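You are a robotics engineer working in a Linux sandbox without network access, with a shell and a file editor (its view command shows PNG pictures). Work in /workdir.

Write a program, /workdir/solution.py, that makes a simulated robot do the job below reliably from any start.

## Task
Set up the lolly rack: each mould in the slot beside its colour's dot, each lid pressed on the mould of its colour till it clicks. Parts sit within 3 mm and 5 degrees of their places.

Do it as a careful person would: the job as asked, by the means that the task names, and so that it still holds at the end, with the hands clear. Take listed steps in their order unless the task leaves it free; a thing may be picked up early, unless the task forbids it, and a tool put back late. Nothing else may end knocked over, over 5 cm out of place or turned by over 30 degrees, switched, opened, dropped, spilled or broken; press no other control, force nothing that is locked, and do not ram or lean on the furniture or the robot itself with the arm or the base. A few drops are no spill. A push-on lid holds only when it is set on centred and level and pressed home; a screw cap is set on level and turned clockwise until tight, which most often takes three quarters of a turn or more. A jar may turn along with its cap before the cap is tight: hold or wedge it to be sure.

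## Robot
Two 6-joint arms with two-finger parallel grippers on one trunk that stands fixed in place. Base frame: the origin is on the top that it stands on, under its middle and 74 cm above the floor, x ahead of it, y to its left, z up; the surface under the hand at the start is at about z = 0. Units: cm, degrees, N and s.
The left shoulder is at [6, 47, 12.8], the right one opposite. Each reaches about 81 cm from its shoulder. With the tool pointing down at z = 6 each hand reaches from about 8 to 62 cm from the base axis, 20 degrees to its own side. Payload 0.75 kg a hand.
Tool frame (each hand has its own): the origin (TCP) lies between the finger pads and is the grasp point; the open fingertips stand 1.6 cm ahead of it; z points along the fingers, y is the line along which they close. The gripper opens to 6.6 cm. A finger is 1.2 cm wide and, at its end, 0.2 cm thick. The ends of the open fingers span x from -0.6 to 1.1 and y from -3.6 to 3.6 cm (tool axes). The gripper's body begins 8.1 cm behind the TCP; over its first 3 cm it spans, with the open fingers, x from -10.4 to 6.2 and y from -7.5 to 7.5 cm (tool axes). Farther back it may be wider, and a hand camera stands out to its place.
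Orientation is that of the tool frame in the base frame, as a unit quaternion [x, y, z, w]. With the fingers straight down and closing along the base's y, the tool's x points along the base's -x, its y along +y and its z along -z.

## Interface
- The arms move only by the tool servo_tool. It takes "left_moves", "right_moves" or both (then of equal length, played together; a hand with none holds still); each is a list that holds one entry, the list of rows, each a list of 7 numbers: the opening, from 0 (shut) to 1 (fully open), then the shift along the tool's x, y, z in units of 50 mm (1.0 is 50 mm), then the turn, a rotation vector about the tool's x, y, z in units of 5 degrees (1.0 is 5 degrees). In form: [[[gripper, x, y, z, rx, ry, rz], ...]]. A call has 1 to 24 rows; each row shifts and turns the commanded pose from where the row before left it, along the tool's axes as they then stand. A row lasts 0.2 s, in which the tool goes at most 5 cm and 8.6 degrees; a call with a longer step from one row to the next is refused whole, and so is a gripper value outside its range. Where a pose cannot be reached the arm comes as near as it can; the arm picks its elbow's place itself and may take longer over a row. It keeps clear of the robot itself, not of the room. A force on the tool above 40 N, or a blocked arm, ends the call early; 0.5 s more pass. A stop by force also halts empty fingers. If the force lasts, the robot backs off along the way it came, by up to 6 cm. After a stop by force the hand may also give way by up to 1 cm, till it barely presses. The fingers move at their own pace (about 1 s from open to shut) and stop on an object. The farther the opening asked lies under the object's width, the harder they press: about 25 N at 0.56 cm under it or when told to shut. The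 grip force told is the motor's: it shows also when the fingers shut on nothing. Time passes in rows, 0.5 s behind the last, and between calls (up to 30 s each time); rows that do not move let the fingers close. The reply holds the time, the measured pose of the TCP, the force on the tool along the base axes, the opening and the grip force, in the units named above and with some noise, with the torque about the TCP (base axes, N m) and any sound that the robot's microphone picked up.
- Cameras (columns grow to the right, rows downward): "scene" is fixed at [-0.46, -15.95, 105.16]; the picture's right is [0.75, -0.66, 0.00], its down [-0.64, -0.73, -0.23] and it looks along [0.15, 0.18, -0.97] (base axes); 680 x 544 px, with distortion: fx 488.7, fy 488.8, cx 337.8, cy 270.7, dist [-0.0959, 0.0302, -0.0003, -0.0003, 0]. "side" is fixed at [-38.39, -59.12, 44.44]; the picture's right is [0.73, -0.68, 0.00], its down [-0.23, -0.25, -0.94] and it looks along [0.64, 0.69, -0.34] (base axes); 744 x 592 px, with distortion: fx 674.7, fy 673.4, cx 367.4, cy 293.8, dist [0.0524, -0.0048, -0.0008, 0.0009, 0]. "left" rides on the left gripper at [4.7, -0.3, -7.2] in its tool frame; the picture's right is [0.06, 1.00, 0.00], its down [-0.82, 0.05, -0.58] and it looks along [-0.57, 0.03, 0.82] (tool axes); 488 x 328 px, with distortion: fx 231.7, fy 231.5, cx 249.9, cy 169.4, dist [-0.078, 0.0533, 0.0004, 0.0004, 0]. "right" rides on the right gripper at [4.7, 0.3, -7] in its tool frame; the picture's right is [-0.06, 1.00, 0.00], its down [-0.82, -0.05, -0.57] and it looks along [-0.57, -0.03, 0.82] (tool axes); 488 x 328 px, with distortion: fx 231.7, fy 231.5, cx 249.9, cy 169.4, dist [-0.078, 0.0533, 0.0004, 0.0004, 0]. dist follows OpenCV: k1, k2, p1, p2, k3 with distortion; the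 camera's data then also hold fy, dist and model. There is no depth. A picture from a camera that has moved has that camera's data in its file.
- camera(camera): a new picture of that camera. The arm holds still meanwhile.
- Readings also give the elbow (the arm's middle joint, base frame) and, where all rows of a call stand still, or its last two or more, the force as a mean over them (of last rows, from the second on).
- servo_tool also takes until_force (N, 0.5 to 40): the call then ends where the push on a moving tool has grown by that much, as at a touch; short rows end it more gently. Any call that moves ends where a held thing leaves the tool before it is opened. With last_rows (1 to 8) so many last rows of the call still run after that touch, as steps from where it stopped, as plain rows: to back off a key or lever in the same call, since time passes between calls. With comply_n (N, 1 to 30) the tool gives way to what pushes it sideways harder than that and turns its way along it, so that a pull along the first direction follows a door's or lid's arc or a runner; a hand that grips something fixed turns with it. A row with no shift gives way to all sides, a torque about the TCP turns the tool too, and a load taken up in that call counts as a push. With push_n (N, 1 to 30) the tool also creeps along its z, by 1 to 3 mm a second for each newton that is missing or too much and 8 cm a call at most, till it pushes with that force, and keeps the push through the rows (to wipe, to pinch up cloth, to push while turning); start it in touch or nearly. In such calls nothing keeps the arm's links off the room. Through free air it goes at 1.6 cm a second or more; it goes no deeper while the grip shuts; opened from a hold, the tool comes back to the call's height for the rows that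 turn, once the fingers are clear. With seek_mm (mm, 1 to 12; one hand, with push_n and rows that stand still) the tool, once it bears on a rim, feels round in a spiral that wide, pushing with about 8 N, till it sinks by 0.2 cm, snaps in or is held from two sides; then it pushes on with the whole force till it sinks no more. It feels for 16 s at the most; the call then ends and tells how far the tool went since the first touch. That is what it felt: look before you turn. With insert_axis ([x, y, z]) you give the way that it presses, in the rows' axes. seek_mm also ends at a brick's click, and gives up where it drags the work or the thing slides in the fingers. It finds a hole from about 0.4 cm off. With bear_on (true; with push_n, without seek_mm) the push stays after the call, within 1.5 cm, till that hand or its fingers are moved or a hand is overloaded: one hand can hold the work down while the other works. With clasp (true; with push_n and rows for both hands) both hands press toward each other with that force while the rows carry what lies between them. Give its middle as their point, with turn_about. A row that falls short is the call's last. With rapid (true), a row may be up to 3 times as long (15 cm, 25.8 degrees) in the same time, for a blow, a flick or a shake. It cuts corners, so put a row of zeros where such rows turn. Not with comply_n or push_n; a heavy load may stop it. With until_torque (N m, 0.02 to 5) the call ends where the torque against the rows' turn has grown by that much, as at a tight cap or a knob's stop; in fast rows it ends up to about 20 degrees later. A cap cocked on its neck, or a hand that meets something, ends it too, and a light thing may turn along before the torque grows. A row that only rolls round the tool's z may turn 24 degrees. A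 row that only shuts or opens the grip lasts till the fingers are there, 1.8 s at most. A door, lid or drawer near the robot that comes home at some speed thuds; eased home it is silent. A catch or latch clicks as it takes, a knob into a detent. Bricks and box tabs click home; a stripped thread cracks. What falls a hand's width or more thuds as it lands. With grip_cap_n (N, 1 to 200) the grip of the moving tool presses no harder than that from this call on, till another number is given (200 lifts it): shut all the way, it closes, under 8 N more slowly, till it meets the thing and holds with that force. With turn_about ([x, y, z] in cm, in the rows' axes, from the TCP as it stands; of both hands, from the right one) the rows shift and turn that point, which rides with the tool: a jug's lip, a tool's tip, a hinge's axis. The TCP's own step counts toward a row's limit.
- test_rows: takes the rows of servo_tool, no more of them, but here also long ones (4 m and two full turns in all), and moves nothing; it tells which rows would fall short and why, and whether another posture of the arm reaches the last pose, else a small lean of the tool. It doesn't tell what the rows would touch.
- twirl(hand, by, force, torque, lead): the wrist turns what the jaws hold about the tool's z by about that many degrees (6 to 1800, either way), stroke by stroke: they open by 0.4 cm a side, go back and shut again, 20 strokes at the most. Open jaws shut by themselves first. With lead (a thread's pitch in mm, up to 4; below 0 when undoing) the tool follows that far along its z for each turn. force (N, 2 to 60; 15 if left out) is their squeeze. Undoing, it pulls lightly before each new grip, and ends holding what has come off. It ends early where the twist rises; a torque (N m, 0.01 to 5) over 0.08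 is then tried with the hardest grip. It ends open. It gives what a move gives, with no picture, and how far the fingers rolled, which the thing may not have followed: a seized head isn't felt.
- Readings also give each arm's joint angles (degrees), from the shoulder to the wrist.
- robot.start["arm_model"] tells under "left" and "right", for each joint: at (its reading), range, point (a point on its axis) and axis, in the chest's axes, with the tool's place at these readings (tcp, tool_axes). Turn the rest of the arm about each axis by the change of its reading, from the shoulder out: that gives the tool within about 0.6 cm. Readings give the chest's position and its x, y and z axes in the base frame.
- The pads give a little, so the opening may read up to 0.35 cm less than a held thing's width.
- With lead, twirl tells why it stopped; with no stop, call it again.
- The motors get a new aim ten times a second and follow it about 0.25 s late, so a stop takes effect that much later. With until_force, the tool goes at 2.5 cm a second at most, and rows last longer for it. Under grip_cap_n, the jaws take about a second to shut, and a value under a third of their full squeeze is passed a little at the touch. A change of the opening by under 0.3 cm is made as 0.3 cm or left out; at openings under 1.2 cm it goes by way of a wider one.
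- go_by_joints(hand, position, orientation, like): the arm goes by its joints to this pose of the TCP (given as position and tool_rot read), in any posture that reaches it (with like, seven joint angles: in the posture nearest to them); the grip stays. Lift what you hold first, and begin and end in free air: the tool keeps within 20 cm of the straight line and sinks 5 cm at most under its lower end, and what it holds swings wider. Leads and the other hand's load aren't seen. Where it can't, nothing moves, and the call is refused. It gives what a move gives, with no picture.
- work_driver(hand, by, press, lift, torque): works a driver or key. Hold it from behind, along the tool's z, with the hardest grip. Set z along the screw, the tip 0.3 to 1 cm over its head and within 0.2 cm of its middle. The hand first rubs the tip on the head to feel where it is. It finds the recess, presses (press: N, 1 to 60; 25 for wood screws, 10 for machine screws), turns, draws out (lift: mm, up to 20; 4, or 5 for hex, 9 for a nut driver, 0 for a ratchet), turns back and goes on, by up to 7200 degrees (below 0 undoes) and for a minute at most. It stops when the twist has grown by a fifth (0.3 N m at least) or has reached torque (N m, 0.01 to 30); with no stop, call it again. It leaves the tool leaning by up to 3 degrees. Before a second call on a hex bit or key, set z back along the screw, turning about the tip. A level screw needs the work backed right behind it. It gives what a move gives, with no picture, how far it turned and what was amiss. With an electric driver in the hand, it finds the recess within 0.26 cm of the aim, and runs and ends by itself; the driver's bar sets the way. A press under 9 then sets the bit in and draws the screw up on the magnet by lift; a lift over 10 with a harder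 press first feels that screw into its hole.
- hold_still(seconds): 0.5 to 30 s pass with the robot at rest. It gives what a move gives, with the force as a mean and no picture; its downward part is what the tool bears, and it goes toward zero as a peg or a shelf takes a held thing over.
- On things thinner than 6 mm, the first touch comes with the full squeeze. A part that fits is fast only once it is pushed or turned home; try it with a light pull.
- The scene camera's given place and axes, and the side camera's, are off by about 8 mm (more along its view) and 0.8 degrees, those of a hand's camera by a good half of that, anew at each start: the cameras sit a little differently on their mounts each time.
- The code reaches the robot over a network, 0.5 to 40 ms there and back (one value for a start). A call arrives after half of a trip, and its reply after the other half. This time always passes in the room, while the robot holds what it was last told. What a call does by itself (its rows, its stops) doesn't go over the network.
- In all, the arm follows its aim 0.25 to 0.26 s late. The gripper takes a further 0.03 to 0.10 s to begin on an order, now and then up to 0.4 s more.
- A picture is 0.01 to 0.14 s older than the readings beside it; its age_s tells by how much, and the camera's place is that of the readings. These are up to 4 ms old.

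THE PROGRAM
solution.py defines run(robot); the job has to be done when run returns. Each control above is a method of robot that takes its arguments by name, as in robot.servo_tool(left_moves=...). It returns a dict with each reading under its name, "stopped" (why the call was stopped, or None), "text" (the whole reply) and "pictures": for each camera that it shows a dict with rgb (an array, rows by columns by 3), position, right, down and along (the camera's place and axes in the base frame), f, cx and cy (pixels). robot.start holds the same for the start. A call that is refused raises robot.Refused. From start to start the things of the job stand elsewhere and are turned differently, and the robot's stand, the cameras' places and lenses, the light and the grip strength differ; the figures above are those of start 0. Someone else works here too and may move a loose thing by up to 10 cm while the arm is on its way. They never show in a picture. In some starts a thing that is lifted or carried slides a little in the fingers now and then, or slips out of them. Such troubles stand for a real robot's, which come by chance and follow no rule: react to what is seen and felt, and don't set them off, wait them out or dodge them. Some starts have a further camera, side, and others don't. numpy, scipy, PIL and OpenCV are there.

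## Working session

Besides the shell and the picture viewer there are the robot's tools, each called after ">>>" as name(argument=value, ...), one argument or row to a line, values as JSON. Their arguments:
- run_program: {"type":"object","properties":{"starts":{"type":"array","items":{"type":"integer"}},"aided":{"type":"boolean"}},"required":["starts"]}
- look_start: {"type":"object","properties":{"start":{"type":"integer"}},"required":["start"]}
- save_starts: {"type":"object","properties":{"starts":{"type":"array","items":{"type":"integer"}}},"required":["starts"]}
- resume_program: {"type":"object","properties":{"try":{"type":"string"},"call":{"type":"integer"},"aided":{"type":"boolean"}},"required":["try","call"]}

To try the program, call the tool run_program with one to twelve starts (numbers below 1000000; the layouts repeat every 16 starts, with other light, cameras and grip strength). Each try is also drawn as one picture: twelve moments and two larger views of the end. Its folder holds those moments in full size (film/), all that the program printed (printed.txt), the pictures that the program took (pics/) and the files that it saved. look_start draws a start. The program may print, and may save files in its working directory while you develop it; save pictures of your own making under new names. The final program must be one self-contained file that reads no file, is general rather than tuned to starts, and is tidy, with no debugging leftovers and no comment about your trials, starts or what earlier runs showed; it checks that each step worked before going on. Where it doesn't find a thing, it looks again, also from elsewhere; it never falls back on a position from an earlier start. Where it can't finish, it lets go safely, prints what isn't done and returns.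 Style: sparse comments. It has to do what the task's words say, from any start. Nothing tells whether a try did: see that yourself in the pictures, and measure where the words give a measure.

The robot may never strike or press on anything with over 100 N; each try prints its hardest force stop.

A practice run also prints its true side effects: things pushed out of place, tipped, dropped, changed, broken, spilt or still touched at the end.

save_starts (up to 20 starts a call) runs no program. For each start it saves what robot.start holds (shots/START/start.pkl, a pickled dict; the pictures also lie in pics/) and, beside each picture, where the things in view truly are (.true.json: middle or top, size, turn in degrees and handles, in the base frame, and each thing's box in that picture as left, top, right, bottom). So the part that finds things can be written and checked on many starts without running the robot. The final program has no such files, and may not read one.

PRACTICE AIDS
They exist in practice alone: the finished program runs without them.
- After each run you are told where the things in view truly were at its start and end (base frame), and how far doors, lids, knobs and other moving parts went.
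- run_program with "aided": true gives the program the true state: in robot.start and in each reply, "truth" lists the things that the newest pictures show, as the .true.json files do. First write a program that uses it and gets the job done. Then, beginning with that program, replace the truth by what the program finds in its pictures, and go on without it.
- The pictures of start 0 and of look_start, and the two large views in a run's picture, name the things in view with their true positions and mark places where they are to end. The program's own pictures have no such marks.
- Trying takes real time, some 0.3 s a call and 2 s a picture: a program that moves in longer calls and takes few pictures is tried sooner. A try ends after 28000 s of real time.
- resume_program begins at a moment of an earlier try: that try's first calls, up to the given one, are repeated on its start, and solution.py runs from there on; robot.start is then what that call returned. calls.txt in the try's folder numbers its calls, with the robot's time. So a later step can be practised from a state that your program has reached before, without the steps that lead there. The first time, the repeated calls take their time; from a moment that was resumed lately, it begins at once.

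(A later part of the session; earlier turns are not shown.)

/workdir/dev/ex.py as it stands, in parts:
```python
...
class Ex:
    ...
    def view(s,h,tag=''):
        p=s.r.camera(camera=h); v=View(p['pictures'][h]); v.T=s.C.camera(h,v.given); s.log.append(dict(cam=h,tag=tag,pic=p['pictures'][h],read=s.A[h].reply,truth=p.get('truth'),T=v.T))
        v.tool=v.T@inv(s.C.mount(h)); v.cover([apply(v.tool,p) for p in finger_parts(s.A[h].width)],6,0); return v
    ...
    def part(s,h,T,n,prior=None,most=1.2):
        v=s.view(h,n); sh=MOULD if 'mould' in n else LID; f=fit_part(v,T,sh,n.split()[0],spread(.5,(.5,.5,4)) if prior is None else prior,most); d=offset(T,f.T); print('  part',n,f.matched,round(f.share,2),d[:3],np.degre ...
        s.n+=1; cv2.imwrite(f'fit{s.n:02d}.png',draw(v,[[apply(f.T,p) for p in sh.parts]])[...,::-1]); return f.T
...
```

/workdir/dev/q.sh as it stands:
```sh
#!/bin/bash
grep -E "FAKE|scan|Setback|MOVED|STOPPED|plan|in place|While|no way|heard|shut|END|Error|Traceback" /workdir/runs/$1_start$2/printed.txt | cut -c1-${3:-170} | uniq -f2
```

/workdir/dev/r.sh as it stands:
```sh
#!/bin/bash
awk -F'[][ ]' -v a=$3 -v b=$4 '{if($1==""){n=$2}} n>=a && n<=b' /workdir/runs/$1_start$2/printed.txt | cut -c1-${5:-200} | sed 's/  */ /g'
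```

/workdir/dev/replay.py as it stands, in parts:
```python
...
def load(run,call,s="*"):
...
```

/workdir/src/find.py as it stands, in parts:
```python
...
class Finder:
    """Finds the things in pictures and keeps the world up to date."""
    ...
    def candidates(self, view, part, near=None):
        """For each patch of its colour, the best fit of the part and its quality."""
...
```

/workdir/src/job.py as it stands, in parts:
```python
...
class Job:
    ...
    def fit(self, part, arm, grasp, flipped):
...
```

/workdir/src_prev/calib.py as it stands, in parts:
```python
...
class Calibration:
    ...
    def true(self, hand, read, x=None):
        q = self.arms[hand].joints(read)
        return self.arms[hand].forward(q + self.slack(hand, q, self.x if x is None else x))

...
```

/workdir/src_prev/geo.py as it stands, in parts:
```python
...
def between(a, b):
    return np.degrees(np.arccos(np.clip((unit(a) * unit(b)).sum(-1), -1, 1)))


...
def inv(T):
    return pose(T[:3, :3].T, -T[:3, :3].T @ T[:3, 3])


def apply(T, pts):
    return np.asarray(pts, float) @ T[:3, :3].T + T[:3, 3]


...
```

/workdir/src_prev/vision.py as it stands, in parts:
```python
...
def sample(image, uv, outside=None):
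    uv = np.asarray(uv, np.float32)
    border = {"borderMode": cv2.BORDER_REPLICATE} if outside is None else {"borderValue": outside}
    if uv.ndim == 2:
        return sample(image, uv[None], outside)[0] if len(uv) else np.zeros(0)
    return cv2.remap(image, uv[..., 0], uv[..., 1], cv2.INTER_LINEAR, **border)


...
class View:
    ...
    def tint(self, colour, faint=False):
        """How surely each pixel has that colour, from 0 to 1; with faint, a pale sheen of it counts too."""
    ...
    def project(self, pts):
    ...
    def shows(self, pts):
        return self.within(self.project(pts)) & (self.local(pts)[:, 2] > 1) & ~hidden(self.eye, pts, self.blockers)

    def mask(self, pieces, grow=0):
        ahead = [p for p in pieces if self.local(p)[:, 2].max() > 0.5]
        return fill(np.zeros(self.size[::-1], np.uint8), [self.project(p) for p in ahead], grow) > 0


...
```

```bash
cd /workdir; dev/q.sh 020 92 150 | grep -vE "shut|heard" | sed -n 1,70p; grep -E "survey" runs/020_start92/printed.txt | cut -c1-120 | tail -22
```

```text
FAKE no set-down
[36 72s] plan blue mould pick L Hy-21 > fit
[38 83s] FAKE before take blue mould [-1.81 -6.17  0.  ]
Setback with the blue mould: it was lost from sight.
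[47 92s] plan blue mould pick L Hy-21 > fit
[47 92s] FAKE before inspect blue mould [-4.54  1.86  0.  ]
[54 116s] plan blue mould pick L Hy-21 > fit
[70 145s] plan blue mould fit
The blue mould is in place.
[97 196s] plan green mould pick R Hx-60 > hand over L Ty90 > hand over R Hy0 > fit
[110 221s] plan green mould hand over L Ty90 > hand over R Hy0 > fit
[128 249s] plan green mould hand over R Hy0 > fit
[145 274s] plan green mould fit
The green mould is in place.
[164 303s] plan yellow mould pick R Hy7 > fit
[177 323s] plan yellow mould fit
The yellow mould is in place.
[195 351s] FAKE unseen red mould
[197 356s] scan True
[197 356s] plan red mould pick L Hx0 > set down R Hy0 > fit
[212 378s] plan red mould set down R Hy0 > fit
[219 391s] plan red mould pick R Hy0 > fit
[236 416s] plan red mould fit
[237 420s] FAKE drop red mould at [ 31.96 -12.66  20.16]
Setback with the red mould: fake drop.
[247 434s] plan red mould pick R Hy0 > fit
Setback with the red mould: it is not where it was.
[260 456s] plan red mould pick R Hy0 > fit
Setback with the red mould: it is not where it was.
[274 481s] scan True
[274 481s] plan red mould pick R Hy0 > fit
Setback with the red mould: it is not where it was.
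[286 498s] plan red mould pick R Hy0 > fit
Setback with the red mould: it is not where it was.
[300 523s] scan True
[300 523s] plan red mould pick R Hy0 > fit
[304 529s] plan red mould pick R Ty160 > hand over L Hy-36 > set down R Hy0 > fit
[316 542s]    !!MOVED red lid [38.6, -33.1, 6.5] -> [43.9, -24.2, 1.8] 173.0 103
Setback with the red mould: it was lost from sight.
[324 552s] plan red mould None
There is no way to bring the red mould home for now.
[327 555s] plan red mould None
There is no way to bring the red mould home for now.
[330 559s] plan red mould None
There is no way to bring the red mould home for now.
[333 562s] plan red mould None
There is no way to bring the red mould home for now.
[336 566s] plan blue lid pick R Tx90 roll13+0.0 > hand over L Hy21 > fit
[349 586s] plan blue lid hand over L Hy21 > fit
[371 621s] plan blue lid fit
The blue lid is in place.
[400 662s] plan green lid pick R Hx90 roll0+0.0 > hand over L Ty90 > hand over R Hy0 > fit
[403 668s] plan green lid pick R Hx90 > hand over L Ty90 > hand over R Hy0 > fit
[418 683s] plan green lid hand over L Ty90 > hand over R Hy0 > fit
[434 709s] plan green lid hand over R Hy0 > fit
[453 737s] plan green lid fit
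The green lid is in place.
[479 774s] plan yellow lid pick R Tx90 > hand over L Hy21 > fit
[493 794s] plan yellow lid hand over L Hy21 > fit
[513 824s] plan yellow lid fit
The yellow lid is in place.
Not in place: red mould, red lid.
[561 897s] END real 1058s cpu 88s setbacks 11
[8 11s] survey bm:19,37/1 gm:29,23/0 ym:22,10/0 rm:50,23/0 bl:30,-45/103 gl:48,-39/103 yl:17,-30/102 rl:? 
[36 72s] survey bm:20,35/1 gm:30,21/0 ym:22,8/0 rm:50,21/0 bl:31,-47/103 gl:49,-41/103 yl:17,-32/102 rl:? 
[47 92s] survey bm:20,35/1 gm:30,21/0 ym:22,8/0 rm:50,21/0 bl:31,-47/103 gl:49,-41/103 yl:17,-32/102 rl:? 
[97 196s] survey gm:29,21/0 ym:22,8/0 rm:50,21/0 bl:31,-47/103 gl:49,-41/103 yl:17,-32/102 rl:? 
[164 303s] survey ym:22,8/0 rm:50,21/0 bl:31,-47/103 gl:49,-41/103 yl:17,-32/102 rl:? 
[195 351s] survey rm:50,21/0 bl:31,-47/103 gl:49,-41/103 yl:17,-32/102 rl:? 
[247 434s] survey rm:40,-33/11 bl:31,-47/103 gl:49,-41/103 yl:17,-32/102 rl:32,-13/4 
[260 456s] survey rm:39,-33/11 bl:31,-47/103 gl:48,-41/103 yl:17,-32/102 rl:32,-13/4 
[272 476s] survey rm:39,-33/11 bl:31,-47/103 gl:48,-41/102 yl:17,-32/102 rl:32,-13/4 
[286 498s] survey rm:39,-34/11 bl:31,-47/103 gl:48,-41/102 yl:17,-32/103 rl:32,-13/4 
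[298 518s] survey rm:39,-34/11 bl:31,-47/103 gl:48,-41/102 yl:17,-32/103 rl:32,-13/4 
[324 552s] survey rm:33,-13/9 bl:31,-47/103 gl:48,-41/102 yl:17,-32/103 rl:44,-25/102 
[327 555s] survey rm:33,-13/9 bl:31,-47/103 gl:48,-41/102 yl:17,-32/103 rl:44,-25/102 
[330 559s] survey rm:33,-13/9 bl:31,-47/103 gl:48,-41/102 yl:17,-32/103 rl:44,-25/102 
[333 562s] survey rm:33,-13/9 bl:31,-47/103 gl:48,-41/102 yl:17,-32/103 rl:44,-25/102 
[336 566s] survey rm:33,-13/9 bl:31,-47/103 gl:48,-41/102 yl:17,-32/103 rl:44,-25/102 
[400 662s] survey rm:33,-13/9 gl:48,-42/102 yl:17,-32/103 rl:44,-25/102 
[479 774s] survey rm:33,-13/9 yl:17,-32/103 rl:44,-25/102 
[561 897s] survey rm:33,-13/9 rl:44,-25/102 
```

```bash
cd /workdir; dev/r.sh 020 92 247 324 170 | grep -E "locate|see red|plan|Setb" | head -40; python3 - <<'E'
import cv2,numpy as np
d='/workdir/runs/020_start92/ov/'
import os; print([f for f in sorted(os.listdir(d)) if 245<int(f[:3])<330])
a=cv2.imread(d+'247_scene.jpg'); b=cv2.imread(d+'324_scene.jpg'); print(a.shape)
cv2.imwrite('/workdir/dev/b.png',np.hstack([a,b]))
E
```

```text
[247 434s] plan red mould pick R Hy0 > fit
[250 441s] locate red mould q 0.68 (array([ 40.8 , -29.61, 1.03]), 100) 14.49 true [32.1, -12.7, 5.0] yaw -52.0 tilt 0
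[252 444s] locate red mould q 0.57 (array([ 36.93, -30.4 , 0.77]), 80) 5.76 true [32.1, -12.7, 5.0] yaw -52.0 tilt 0
[252 444s] see red lid q 0.44 [ 0.02 -0.28 -0.63 -0.13 -0.06 -3.22] 
[254 450s] locate red mould q 0.35 (array([ 36.93, -30.4 , 0.77]), 80) 0.0 true [32.1, -12.7, 5.0] yaw -52.0 tilt 0
[254 450s] see red lid q 0.00 [0. 0. 0. 0. 0. 0.] 
Setback with the red mould: it is not where it was.
[260 456s] plan red mould pick R Hy0 > fit
[262 461s] locate red mould q 0.63 (array([ 40.7 , -29.38, 1.05]), 101) 14.78 true [32.1, -12.7, 5.0] yaw -52.0 tilt 0
[264 464s] locate red mould q 0.47 (array([ 40.7 , -29.38, 1.05]), 101) 0.0 true [32.1, -12.7, 5.0] yaw -52.0 tilt 0
[266 469s] locate red mould q 0.38 (array([ 40.7 , -29.38, 1.05]), 101) 0.0 true [32.1, -12.7, 5.0] yaw -52.0 tilt 0
Setback with the red mould: it is not where it was.
[274 481s] locate red mould q 0.59 (array([ 38.65, -33.31, 4.64]), 2) False true [32.1, -12.7, 5.0] yaw -52.0 tilt 0
[274 481s] plan red mould pick R Hy0 > fit
[276 484s] locate red mould q 0.52 (array([ 38.65, -33.31, 4.64]), 2) 0.0 true [32.1, -12.7, 5.0] yaw -52.0 tilt 0
[278 487s] locate red mould q 0.61 (array([ 38.69, -33.47, 4.58]), 5) 0.55 true [32.1, -12.7, 5.0] yaw -52.0 tilt 0
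[280 491s] locate red mould q 0.53 (array([ 38.69, -33.47, 4.58]), 5) 0.0 true [32.1, -12.7, 5.0] yaw -52.0 tilt 0
Setback with the red mould: it is not where it was.
[286 498s] plan red mould pick R Hy0 > fit
[288 503s] locate red mould q 0.63 (array([ 40.61, -29.32, 1.1 ]), 101) 14.76 true [32.1, -12.7, 5.0] yaw -52.0 tilt 0
[290 506s] locate red mould q 0.49 (array([ 40.61, -29.32, 1.1 ]), 101) 0.0 true [32.1, -12.7, 5.0] yaw -52.0 tilt 0
[292 511s] locate red mould q 0.37 (array([ 40.61, -29.32, 1.1 ]), 101) 0.0 true [32.1, -12.7, 5.0] yaw -52.0 tilt 0
Setback with the red mould: it is not where it was.
[300 523s] locate red mould q 0.57 (array([ 38.68, -33.4 , 4.53]), 1) False true [32.1, -12.7, 5.0] yaw -52.0 tilt 0
[300 523s] plan red mould pick R Hy0 > fit
[302 526s] locate red mould q 0.52 (array([ 38.68, -33.4 , 4.53]), 1) 0.0 true [32.1, -12.7, 5.0] yaw -52.0 tilt 0
[304 529s] locate red mould q 0.79 (array([ 38.56, -33.37, 5.52]), 169) 10.23 true [32.1, -12.7, 5.0] yaw -52.0 tilt 0
[304 529s] plan red mould pick R Ty160 > hand over L Hy-36 > set down R Hy0 > fit
[307 534s] see red mould q 0.79 [-0.23 0.16 1.62 -0.01 -0.02 -0.87] 
[309 535s] see red mould q 0.73 [-0.12 0.07 0.39 0.15 0.09 3.71] 
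[311 538s] see red mould q 0.80 [-0.05 -0.2 -0.29 -0.09 -0.01 0.19] 
[313 539s] see red mould q 0.76 [-0.01 -0.06 -0.18 -0.09 -0.01 -0.75] 
[315 541s] see red mould q 0.61 [ 0.12 -0.23 -0.72 -0. 0.04 -2.11] 
[317 542s] see red mould q 0.00 [-0.03 -0.36 -0.19 0.03 -0.01 4.09] 
Setback with the red mould: it was lost from sight.
[324 552s] plan red mould None
['247_scene.jpg', '250_right.jpg', '252_right.jpg', '254_right.jpg', '260_scene.jpg', '262_right.jpg', '264_right.jpg', '266_right.jpg', '272_scene.jpg', '274_right.jpg', '276_right.jpg', '278_right.jpg', '280_right.jpg', '286_scene.jpg', '288_right.jpg', '290_right.jpg', '292_right.jpg', '298_scene.jpg', '300_right.jpg', '302_right.jpg', '304_right.jpg', '307_right.jpg', '309_right.jpg', '311_right.jpg', '313_right.jpg', '315_right.jpg', '317_right.jpg', '324_scene.jpg', '327_scene.jpg']
(544, 680, 3)
```

View /workdir/dev/b.png

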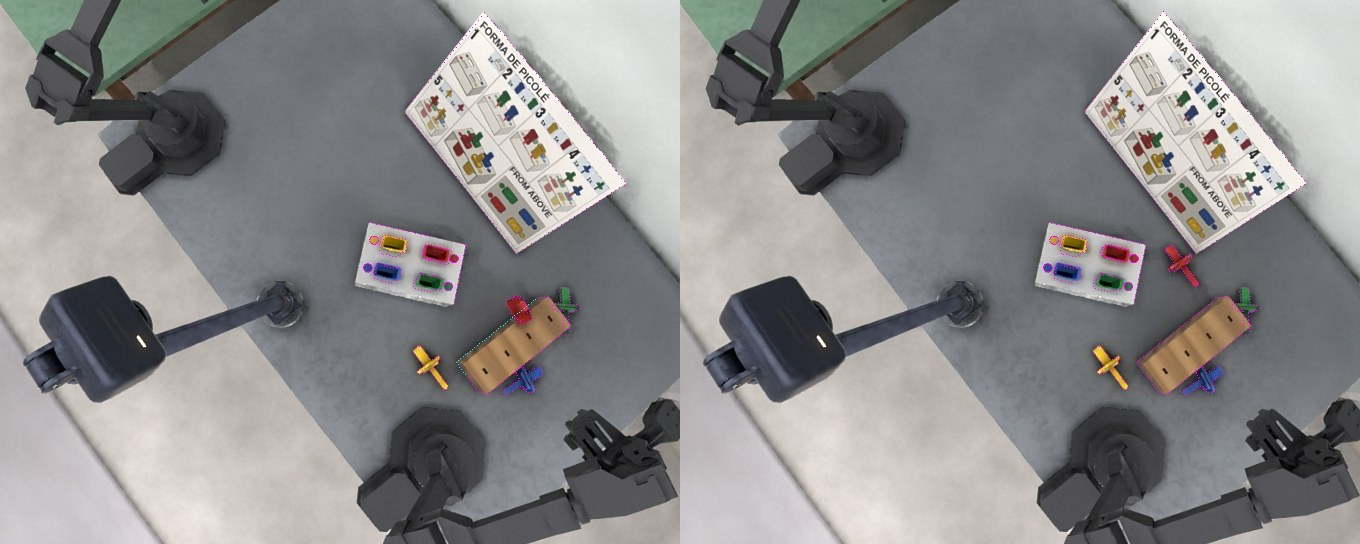

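```bash
cd /workdir; grep -nE "holder" runs/020_start92/printed.txt | cut -c1-130 | head -20; python3 - <<'E'
import cv2,numpy as np
d='/workdir/runs/020_start92/ov/'
z=lambda f:cv2.resize(cv2.imread(d+f)[215:415,340:600],None,fx=3,fy=3,interpolation=cv2.INTER_CUBIC)
h=lambda f:cv2.resize(cv2.imread(d+f),(780,524))
cv2.imwrite('/workdir/dev/b.png',np.vstack([np.hstack([z('036_scene.jpg'),z('247_scene.jpg')]),np.hstack([h('250_right.jpg'),h('304_right.jpg')])]))
E
```

```text
170:[250 441s]    holder True share 0.90 [-0.32  0.09  0.09  0.1  -0.19 -0.04]
176:[252 444s]    holder True share 0.88 [-0.05 -0.06  0.05  0.02  0.01  0.22]
183:[254 450s]    holder False share 0.56 [0. 0. 0. 0. 0. 0.]
194:[262 461s]    holder True share 0.90 [-0.19  0.13  0.02  0.13 -0.07 -0.04]
199:[264 464s]    holder True share 0.84 [-0.03 -0.06  0.01  0.   -0.    0.24]
204:[266 469s]    holder True share 0.58 [ 0.01 -0.04 -0.01  0.02  0.08  0.42]
215:[276 484s]    holder True share 0.98 [-0.13  0.21  0.    0.03 -0.02  0.  ]
221:[278 487s]    holder True share 0.98 [-0.05 -0.07  0.06  0.01 -0.01  0.07]
227:[280 491s]    holder True share 1.00 [-0.   -0.01  0.04  0.01  0.16 -0.03]
237:[288 503s]    holder True share 0.92 [-0.17  0.22  0.02  0.1  -0.05  0.04]
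242:[290 506s]    holder True share 0.85 [-0.03 -0.06 -0.01 -0.01  0.02  0.14]
247:[292 511s]    holder True share 0.62 [ 0.03 -0.05 -0.    0.04  0.04  0.31]
258:[302 526s]    holder True share 0.96 [-0.16  0.21  0.02  0.05 -0.01  0.09]
264:[304 529s]    holder True share 0.96 [ 0.06 -0.11 -0.    0.07  0.09  0.23]
272:[309 535s]    holder True share 0.88 [-0.    0.01 -0.    0.01  0.    0.05]
302:[339 574s]    holder True share 1.00 [-0.04  0.3   0.15  0.03  0.14  0.22]
307:[342 578s]    holder True share 1.00 [ 0.07 -0.04  0.06 -0.    0.01 -0.05]
356:[403 668s]    holder True share 0.97 [-0.56  0.17 -0.09  0.13  0.12  0.29]
361:[406 671s]    holder False share 1.00 [0. 0. 0. 0. 0. 0.]
419:[482 781s]    holder True share 1.00 [ 0.05  0.26 -0.    0.19 -0.04  0.21]
```

View /workdir/dev/b.png

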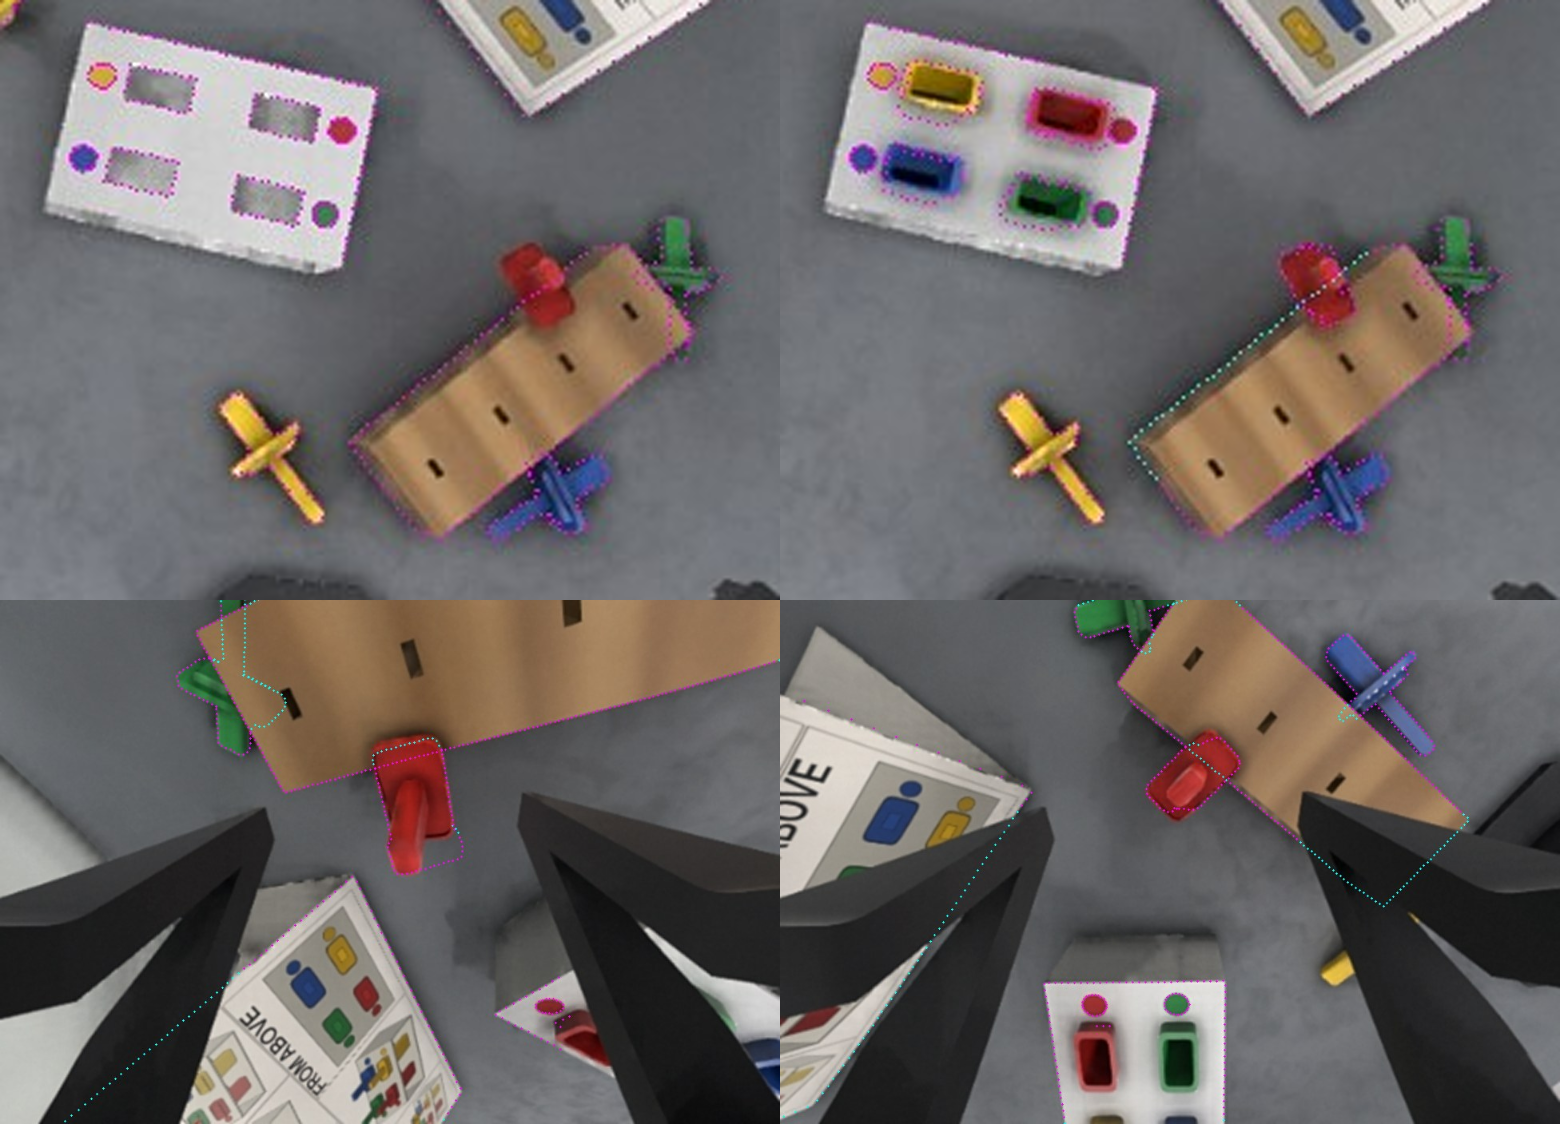

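```bash
cd /workdir/dev; cat > lq.py <<'E'
from replay import *
np.set_printoptions(precision=2,suppress=True)
q0=Finder.quality
def q(s,view,part,fit,labels):
    r=q0(s,view,part,fit,labels); shape=part.looks
    pts = apply(fit.T, shape.points); shown = view.shows(pts)
    own = view.mask(shape.at(fit.T), 2)
    patches = np.isin(labels, np.setdiff1d(labels[view.mask(shape.at(fit.T))], 0))
    print('   ',part,apply(fit.T,shape.middle),'tilt %.0f'%between(fit.T[:3,2],Z),'q %.2f shown %.2f cov %.2f expl %.2f share %.2f matched %d'%(r,shown.mean(),sample(view.tint(part.colour, True), view.project(pts[shown])).mean() if shown.any() else 0,((patches & own).sum() + 10) / (patches.sum() + 10),fit.share,fit.matched)); return r
Finder.quality=q
g0=Finder.guesses
def g(s,view,shape,patch):
    r=g0(s,view,shape,patch); print('  guesses',shape.name,[(apply(T,shape.middle).round(1).tolist(),round(float(between(T[:3,2],Z))),sup and sup.name) for T,sup,_ in r]); return r
Finder.guesses=g
for call in (36,247,250,304):
    J,W,v=load(20,call,92); print(call,W.holder.T[:3,3])
    W.lids['red'].T=None
    if call>36: W.moulds['red'].T=None
    for p in (W.lids['red'],W.moulds['red']): J.finder.candidates(v,p)
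E
python3 lq.py
```

```text
36 [ 33.65 -37.06   6.78]
  guesses lid [([38.7, -33.4, 6.8], 0, 'holder'), ([38.7, -33.4, 6.8], 0, 'holder'), ([37.3, -32.9, 8.6], 103, 'holder'), ([39.1, -31.6, 8.6], 103, 'holder')]
    red lid [ 38.76 -33.43   6.77] tilt 3 q 0.93 shown 0.93 cov 1.00 expl 1.00 share 0.90 matched 43
    red lid [ 38.73 -33.43   6.76] tilt 2 q 0.92 shown 0.93 cov 1.00 expl 1.00 share 0.88 matched 43
    red lid [ 37.26 -33.09   8.71] tilt 110 q 0.50 shown 1.00 cov 0.80 expl 0.97 share 0.45 matched 33
    red lid [ 40.18 -31.44   8.66] tilt 105 q 0.24 shown 1.00 cov 0.69 expl 0.92 share 0.16 matched 14
  guesses lid [([50.4, 20.7, 2.5], 68, None), ([53.4, 21.4, 3.1], 114, None), ([52.6, 21.6, 1.8], 103, None), ([51.9, 21.2, 1.8], 103, None), ([52.3, 21.4, 2.5], 68, None), ([51.5, 21.0, 3.1], 114, None), ([51.0, 20.8, 1.4], 76, None), ([52.8, 21.4, 1.4], 76, None)]
    red lid [50.29 20.11  2.47] tilt 68 q 0.32 shown 1.00 cov 0.80 expl 0.94 share 0.20 matched 12
    red lid [52.95 21.16  3.06] tilt 115 q 0.37 shown 0.98 cov 0.79 expl 0.94 share 0.28 matched 16
    red lid [53.31 21.92  1.84] tilt 103 q 0.41 shown 0.75 cov 0.77 expl 1.00 share 0.33 matched 17
    red lid [52.09 21.43  1.85] tilt 106 q 0.47 shown 0.72 cov 0.84 expl 1.00 share 0.37 matched 13
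  guesses mould [([50.4, 21.1, 4.4], 0, None), ([50.6, 21.3, 4.4], 0, None), ([51.1, 21.5, 4.4], 180, None), ([51.1, 21.5, 4.4], 180, None), ([53.1, 22.5, 2.4], 85, None), ([50.6, 21.3, 2.4], 85, None), ([52.0, 22.4, 1.3], 87, None), ([52.0, 22.8, 1.3], 87, None)]
    red mould [50.43 20.93  4.4 ] tilt 1 q 0.95 shown 1.00 cov 0.98 expl 1.00 share 0.94 matched 50
    red mould [50.44 20.93  4.39] tilt 1 q 0.97 shown 1.00 cov 0.98 expl 1.00 share 0.98 matched 52
    red mould [51.03 21.29  4.38] tilt 179 q 0.82 shown 1.00 cov 0.97 expl 0.99 share 0.72 matched 39
    red mould [51.03 21.28  4.4 ] tilt 179 q 0.82 shown 1.00 cov 0.97 expl 0.99 share 0.72 matched 39
  guesses mould []
247 [ 34.08 -38.93   6.53]
  guesses lid []
  guesses lid [([32.0, -13.0, 8.8], 0, 'rack'), ([32.0, -13.0, 8.8], 0, 'rack'), ([33.8, -14.5, 10.0], 103, 'rack'), ([30.4, -11.5, 10.0], 103, 'rack')]
    red lid [ 32.01 -13.15   8.63] tilt 5 q 0.72 shown 0.86 cov 0.99 expl 1.00 share 0.58 matched 26
    red lid [ 32.   -13.16   8.63] tilt 3 q 0.70 shown 0.86 cov 0.99 expl 1.00 share 0.54 matched 25
    red lid [ 33.49 -15.15   9.98] tilt 101 q 0.42 shown 1.00 cov 0.77 expl 1.00 share 0.30 matched 24
    red lid [ 29.98 -11.8    9.98] tilt 103 q 0.33 shown 1.00 cov 0.71 expl 0.98 share 0.24 matched 19
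  guesses mould [([38.8, -33.2, 4.4], 0, None), ([39.1, -33.5, 4.4], 0, None), ([39.7, -33.9, 4.4], 180, None)]
    red mould [ 39.53 -33.41   4.53] tilt 12 q 0.77 shown 0.99 cov 1.00 expl 1.00 share 0.60 matched 36
    red mould [ 39.57 -33.4    4.5 ] tilt 12 q 0.78 shown 0.99 cov 1.00 expl 1.00 share 0.62 matched 36
  guesses mould [([32.1, -13.0, 5.0], 0, 'rack'), ([33.0, -12.9, 5.0], 0, 'rack'), ([30.4, -11.6, 10.6], 85, 'rack'), ([32.6, -14.0, 10.6], 85, 'rack'), ([32.0, -14.4, 9.5], 87, 'rack'), ([31.8, -11.4, 9.5], 87, 'rack')]
    red mould [ 32.76 -12.75   4.96] tilt 8 q 0.71 shown 0.28 cov 1.00 expl 1.00 share 0.83 matched 29
    red mould [ 32.62 -12.48   4.99] tilt 9 q 0.71 shown 0.28 cov 1.00 expl 1.00 share 0.82 matched 27
    red mould [ 30.51 -11.34  10.53] tilt 84 q 0.46 shown 1.00 cov 0.64 expl 1.00 share 0.53 matched 30
    red mould [ 33.21 -14.72  10.71] tilt 87 q 0.60 shown 1.00 cov 0.77 expl 1.00 share 0.60 matched 38
250 [ 34.08 -38.88   6.5 ]
  guesses lid [([38.1, -33.6, 6.8], 0, 'holder'), ([41.4, -29.2, 1.8], 103, None), ([40.4, -30.7, 1.8], 103, None), ([41.1, -29.5, 1.4], 76, None), ([39.9, -30.1, 2.5], 68, None), ([40.4, -30.8, 1.4], 76, None), ([40.8, -30.6, 2.5], 68, None), ([39.5, -31.9, 3.1], 114, None), ([37.7, -34.4, 8.6], 103, 'holder')]
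    red lid [ 41.59 -28.7    1.55] tilt 102 q 0.18 shown 1.00 cov 0.94 expl 0.66 share 0.19 matched 20
    red lid [ 40.3  -30.24   1.67] tilt 86 q 0.20 shown 0.96 cov 0.99 expl 0.67 share 0.20 matched 21
    red lid [ 41.52 -29.17   1.23] tilt 80 q 0.21 shown 1.00 cov 0.98 expl 0.70 share 0.20 matched 23
  guesses lid [([33.5, -1.1, 1.8], 103, None), ([33.4, -3.7, 2.5], 68, None), ([34.5, 0.1, 1.4], 76, None), ([33.6, -1.6, 3.1], 114, None), ([32.5, -0.9, 1.4], 76, None), ([33.1, -3.7, 2.5], 68, None)]
    red lid [33.48 -1.13  1.81] tilt 103 q 0.00 shown 0.00 cov 0.00 expl 1.00 share 0.00 matched 0
    red lid [33.36 -3.7   2.47] tilt 68 q 0.00 shown 0.09 cov 0.00 expl 1.00 share 0.00 matched 0
    red lid [34.5   0.05  1.42] tilt 76 q 0.00 shown 0.01 cov 0.00 expl 1.00 share 0.00 matched 0
    red lid [33.63 -1.56  3.08] tilt 114 q 0.00 shown 0.10 cov 0.00 expl 1.00 share 0.00 matched 0
  guesses mould [([39.0, -32.7, 4.4], 0, None), ([40.8, -29.7, 1.3], 87, None), ([40.7, -29.9, 1.3], 87, None), ([40.6, -29.7, 2.4], 85, None), ([39.5, -33.1, 4.4], 0, None), ([39.5, -31.9, 4.4], 180, None), ([40.6, -30.5, 2.4], 85, None), ([39.6, -32.1, 4.4], 180, None)]
    red mould [ 38.96 -32.03   4.49] tilt 11 q 0.43 shown 1.00 cov 0.97 expl 0.87 share 0.34 matched 36
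    red mould [ 40.53 -29.83   1.61] tilt 94 q 0.53 shown 0.84 cov 0.90 expl 1.00 share 0.38 matched 28
    red mould [ 40.77 -29.62   0.88] tilt 87 q 0.61 shown 0.99 cov 0.85 expl 0.99 share 0.55 matched 51
    red mould [ 40.91 -29.9    1.65] tilt 76 q 0.43 shown 0.88 cov 1.00 expl 0.85 share 0.39 matched 31
  guesses mould [([33.5, 0.7, 2.4], 85, None), ([33.5, -4.9, 2.4], 85, None)]
    red mould [33.49  0.73  2.42] tilt 85 q 0.00 shown 0.21 cov 0.00 expl 1.00 share 0.00 matched 0
    red mould [33.47 -4.94  2.42] tilt 85 q 0.00 shown 0.03 cov 0.00 expl 1.00 share 0.00 matched 0
304 [ 33.65 -38.78   6.61]
  guesses lid [([38.4, -33.6, 6.8], 0, 'holder'), ([38.3, -33.4, 6.8], 0, 'holder'), ([37.2, -35.2, 8.6], 103, 'holder')]
    red lid [ 38.44 -33.52   6.32] tilt 3 q 1.00 shown 1.00 cov 1.00 expl 1.00 share 1.00 matched 69
    red lid [ 38.43 -33.51   6.31] tilt 2 q 1.00 shown 1.00 cov 1.00 expl 1.00 share 1.00 matched 69
    red lid [ 36.54 -35.05   8.54] tilt 107 q 0.15 shown 1.00 cov 0.63 expl 0.82 share 0.13 matched 17
  guesses lid [([32.3, -13.8, 8.8], 0, 'rack'), ([32.4, -15.7, 8.8], 0, 'rack'), ([33.0, -15.4, 10.0], 103, 'rack'), ([31.5, -14.7, 10.0], 103, 'rack')]
    red lid [ 32.23 -13.43   8.17] tilt 2 q 0.48 shown 0.86 cov 0.86 expl 1.00 share 0.33 matched 26
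    red lid [ 31.74 -15.51   8.54] tilt 10 q 0.38 shown 0.86 cov 0.61 expl 1.00 share 0.43 matched 32
    red lid [ 32.89 -15.02  10.1 ] tilt 108 q 0.44 shown 1.00 cov 0.82 expl 0.99 share 0.29 matched 27
    red lid [ 31.77 -14.97  10.42] tilt 111 q 0.33 shown 1.00 cov 0.68 expl 1.00 share 0.24 matched 32
  guesses mould [([38.4, -33.3, 4.4], 0, None), ([38.3, -33.4, 4.4], 0, None), ([38.3, -33.9, 4.4], 180, None), ([38.3, -33.9, 4.4], 180, None)]
    red mould [ 38.81 -33.62   4.47] tilt 7 q 0.63 shown 0.90 cov 1.00 expl 1.00 share 0.43 matched 48
    red mould [ 38.7  -33.33   4.8 ] tilt 3 q 0.56 shown 0.98 cov 1.00 expl 1.00 share 0.32 matched 40
    red mould [ 38.54 -33.39   4.59] tilt 168 q 0.76 shown 0.97 cov 1.00 expl 0.94 share 0.77 matched 58
    red mould [ 38.36 -33.35   4.39] tilt 168 q 0.53 shown 0.98 cov 1.00 expl 0.89 share 0.46 matched 38
  guesses mould [([31.9, -12.9, 5.0], 0, 'rack'), ([31.4, -10.1, 5.0], 0, 'rack'), ([31.9, -12.0, 10.6], 85, 'rack'), ([33.3, -16.1, 10.6], 85, 'rack'), ([33.4, -16.2, 9.5], 87, 'rack')]
    red mould [ 31.82 -13.07   4.86] tilt 2 q 0.76 shown 0.28 cov 0.98 expl 1.00 share 0.97 matched 31
    red mould [ 32.43 -10.99   4.9 ] tilt 2 q 0.20 shown 0.28 cov 0.46 expl 1.00 share 0.30 matched 14
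    red mould [ 32.54 -12.01  10.26] tilt 81 q 0.24 shown 0.97 cov 0.50 expl 0.97 share 0.28 matched 22
    red mould [ 32.03 -13.93  10.49] tilt 84 q 0.41 shown 0.89 cov 0.69 expl 1.00 share 0.39 matched 37
```

```bash
cd /workdir/dev; cat > lq2.py <<'E'
from replay import *
np.set_printoptions(precision=2,suppress=True)
for call in (8,36,47,97,164,247,250,304,324,561):
    J,W,v=load(20,call,92); T=W.holder.T
    if T is not None: print(call,T[:3,3],'yaw %.1f tilt %.1f'%(np.degrees(np.arctan2(T[1,0],T[0,0])),between(T[:3,2],Z)),apply(inv(T),np.array([38.6,-33.1,7.2])))
E
python3 lq2.py; grep -n "def spread" -A8 ../src/geo.py; python3 - <<'E'
import json
d=json.load(open('/workdir/shots/12/pics/000_scene.true.json')) if __import__('os').path.exists('/workdir/shots/12/pics/000_scene.true.json') else None
print([t for t in (d if isinstance(d,list) else d.get('things',d)) if 'holder' in str(t) or 'red lid' in str(t)] if d else None)
E
```

```text
36 [ 33.65 -37.06   6.78] yaw -1.5 tilt 0.0 [4.84 4.09 0.42]
47 [ 34.13 -38.99   6.74] yaw -1.8 tilt 0.2 [4.28 6.02 0.48]
97 [ 34.15 -38.99   6.68] yaw -1.8 tilt 0.4 [4.26 6.03 0.56]
164 [ 34.11 -38.9    6.63] yaw -1.8 tilt 0.5 [4.3  5.93 0.62]
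247 [ 34.08 -38.93   6.53] yaw -1.8 tilt 0.6 [4.33 5.96 0.74]
250 [ 34.08 -38.88   6.5 ] yaw -1.8 tilt 0.6 [4.33 5.92 0.76]
304 [ 33.65 -38.78   6.61] yaw -1.9 tilt 0.5 [4.76 5.84 0.64]
324 [ 33.71 -38.89   6.6 ] yaw -1.6 tilt 0.4 [4.73 5.92 0.64]
561 [ 33.88 -38.65   6.52] yaw -1.7 tilt 0.2 [4.54 5.69 0.7 ]
99:def spread(shift, degrees, R=np.eye(3), lever=np.zeros(3)):
100-    """Covariance of a pose from its deviations along and about the axes R; the lever leads from the pivot to it."""
101-    both = np.block([[R, np.cross(R.T, lever).T], [0 * R, R]])
102-    sigma = np.concatenate([np.broadcast_to(shift, 3), np.radians(np.broadcast_to(degrees, 3))])
103-    return both @ np.diag(sigma ** 2) @ both.T
104-
105-
106-def ramp(v, low, high):
107-    return np.clip((v - low) / (high - low), 0, 1)
[{'name': 'red lid', 'centre': [38.6, -33.1, 6.5], 'size': [5.7, 3.2, 10.9], 'yaw': 80.0, 'tilt': 10, 'foot_top_z': [0.6, 12.4], 'box': [165, 355, 197, 376]}, {'name': 'lid holder', 'centre': [33.9, -38.4, 3.4], 'size': [8.0, 23.6, 6.8], 'yaw': -92.0, 'tilt': 0, 'foot_top_z': [0.0, 6.8], 'box': [130, 278, 191, 403]}]
```

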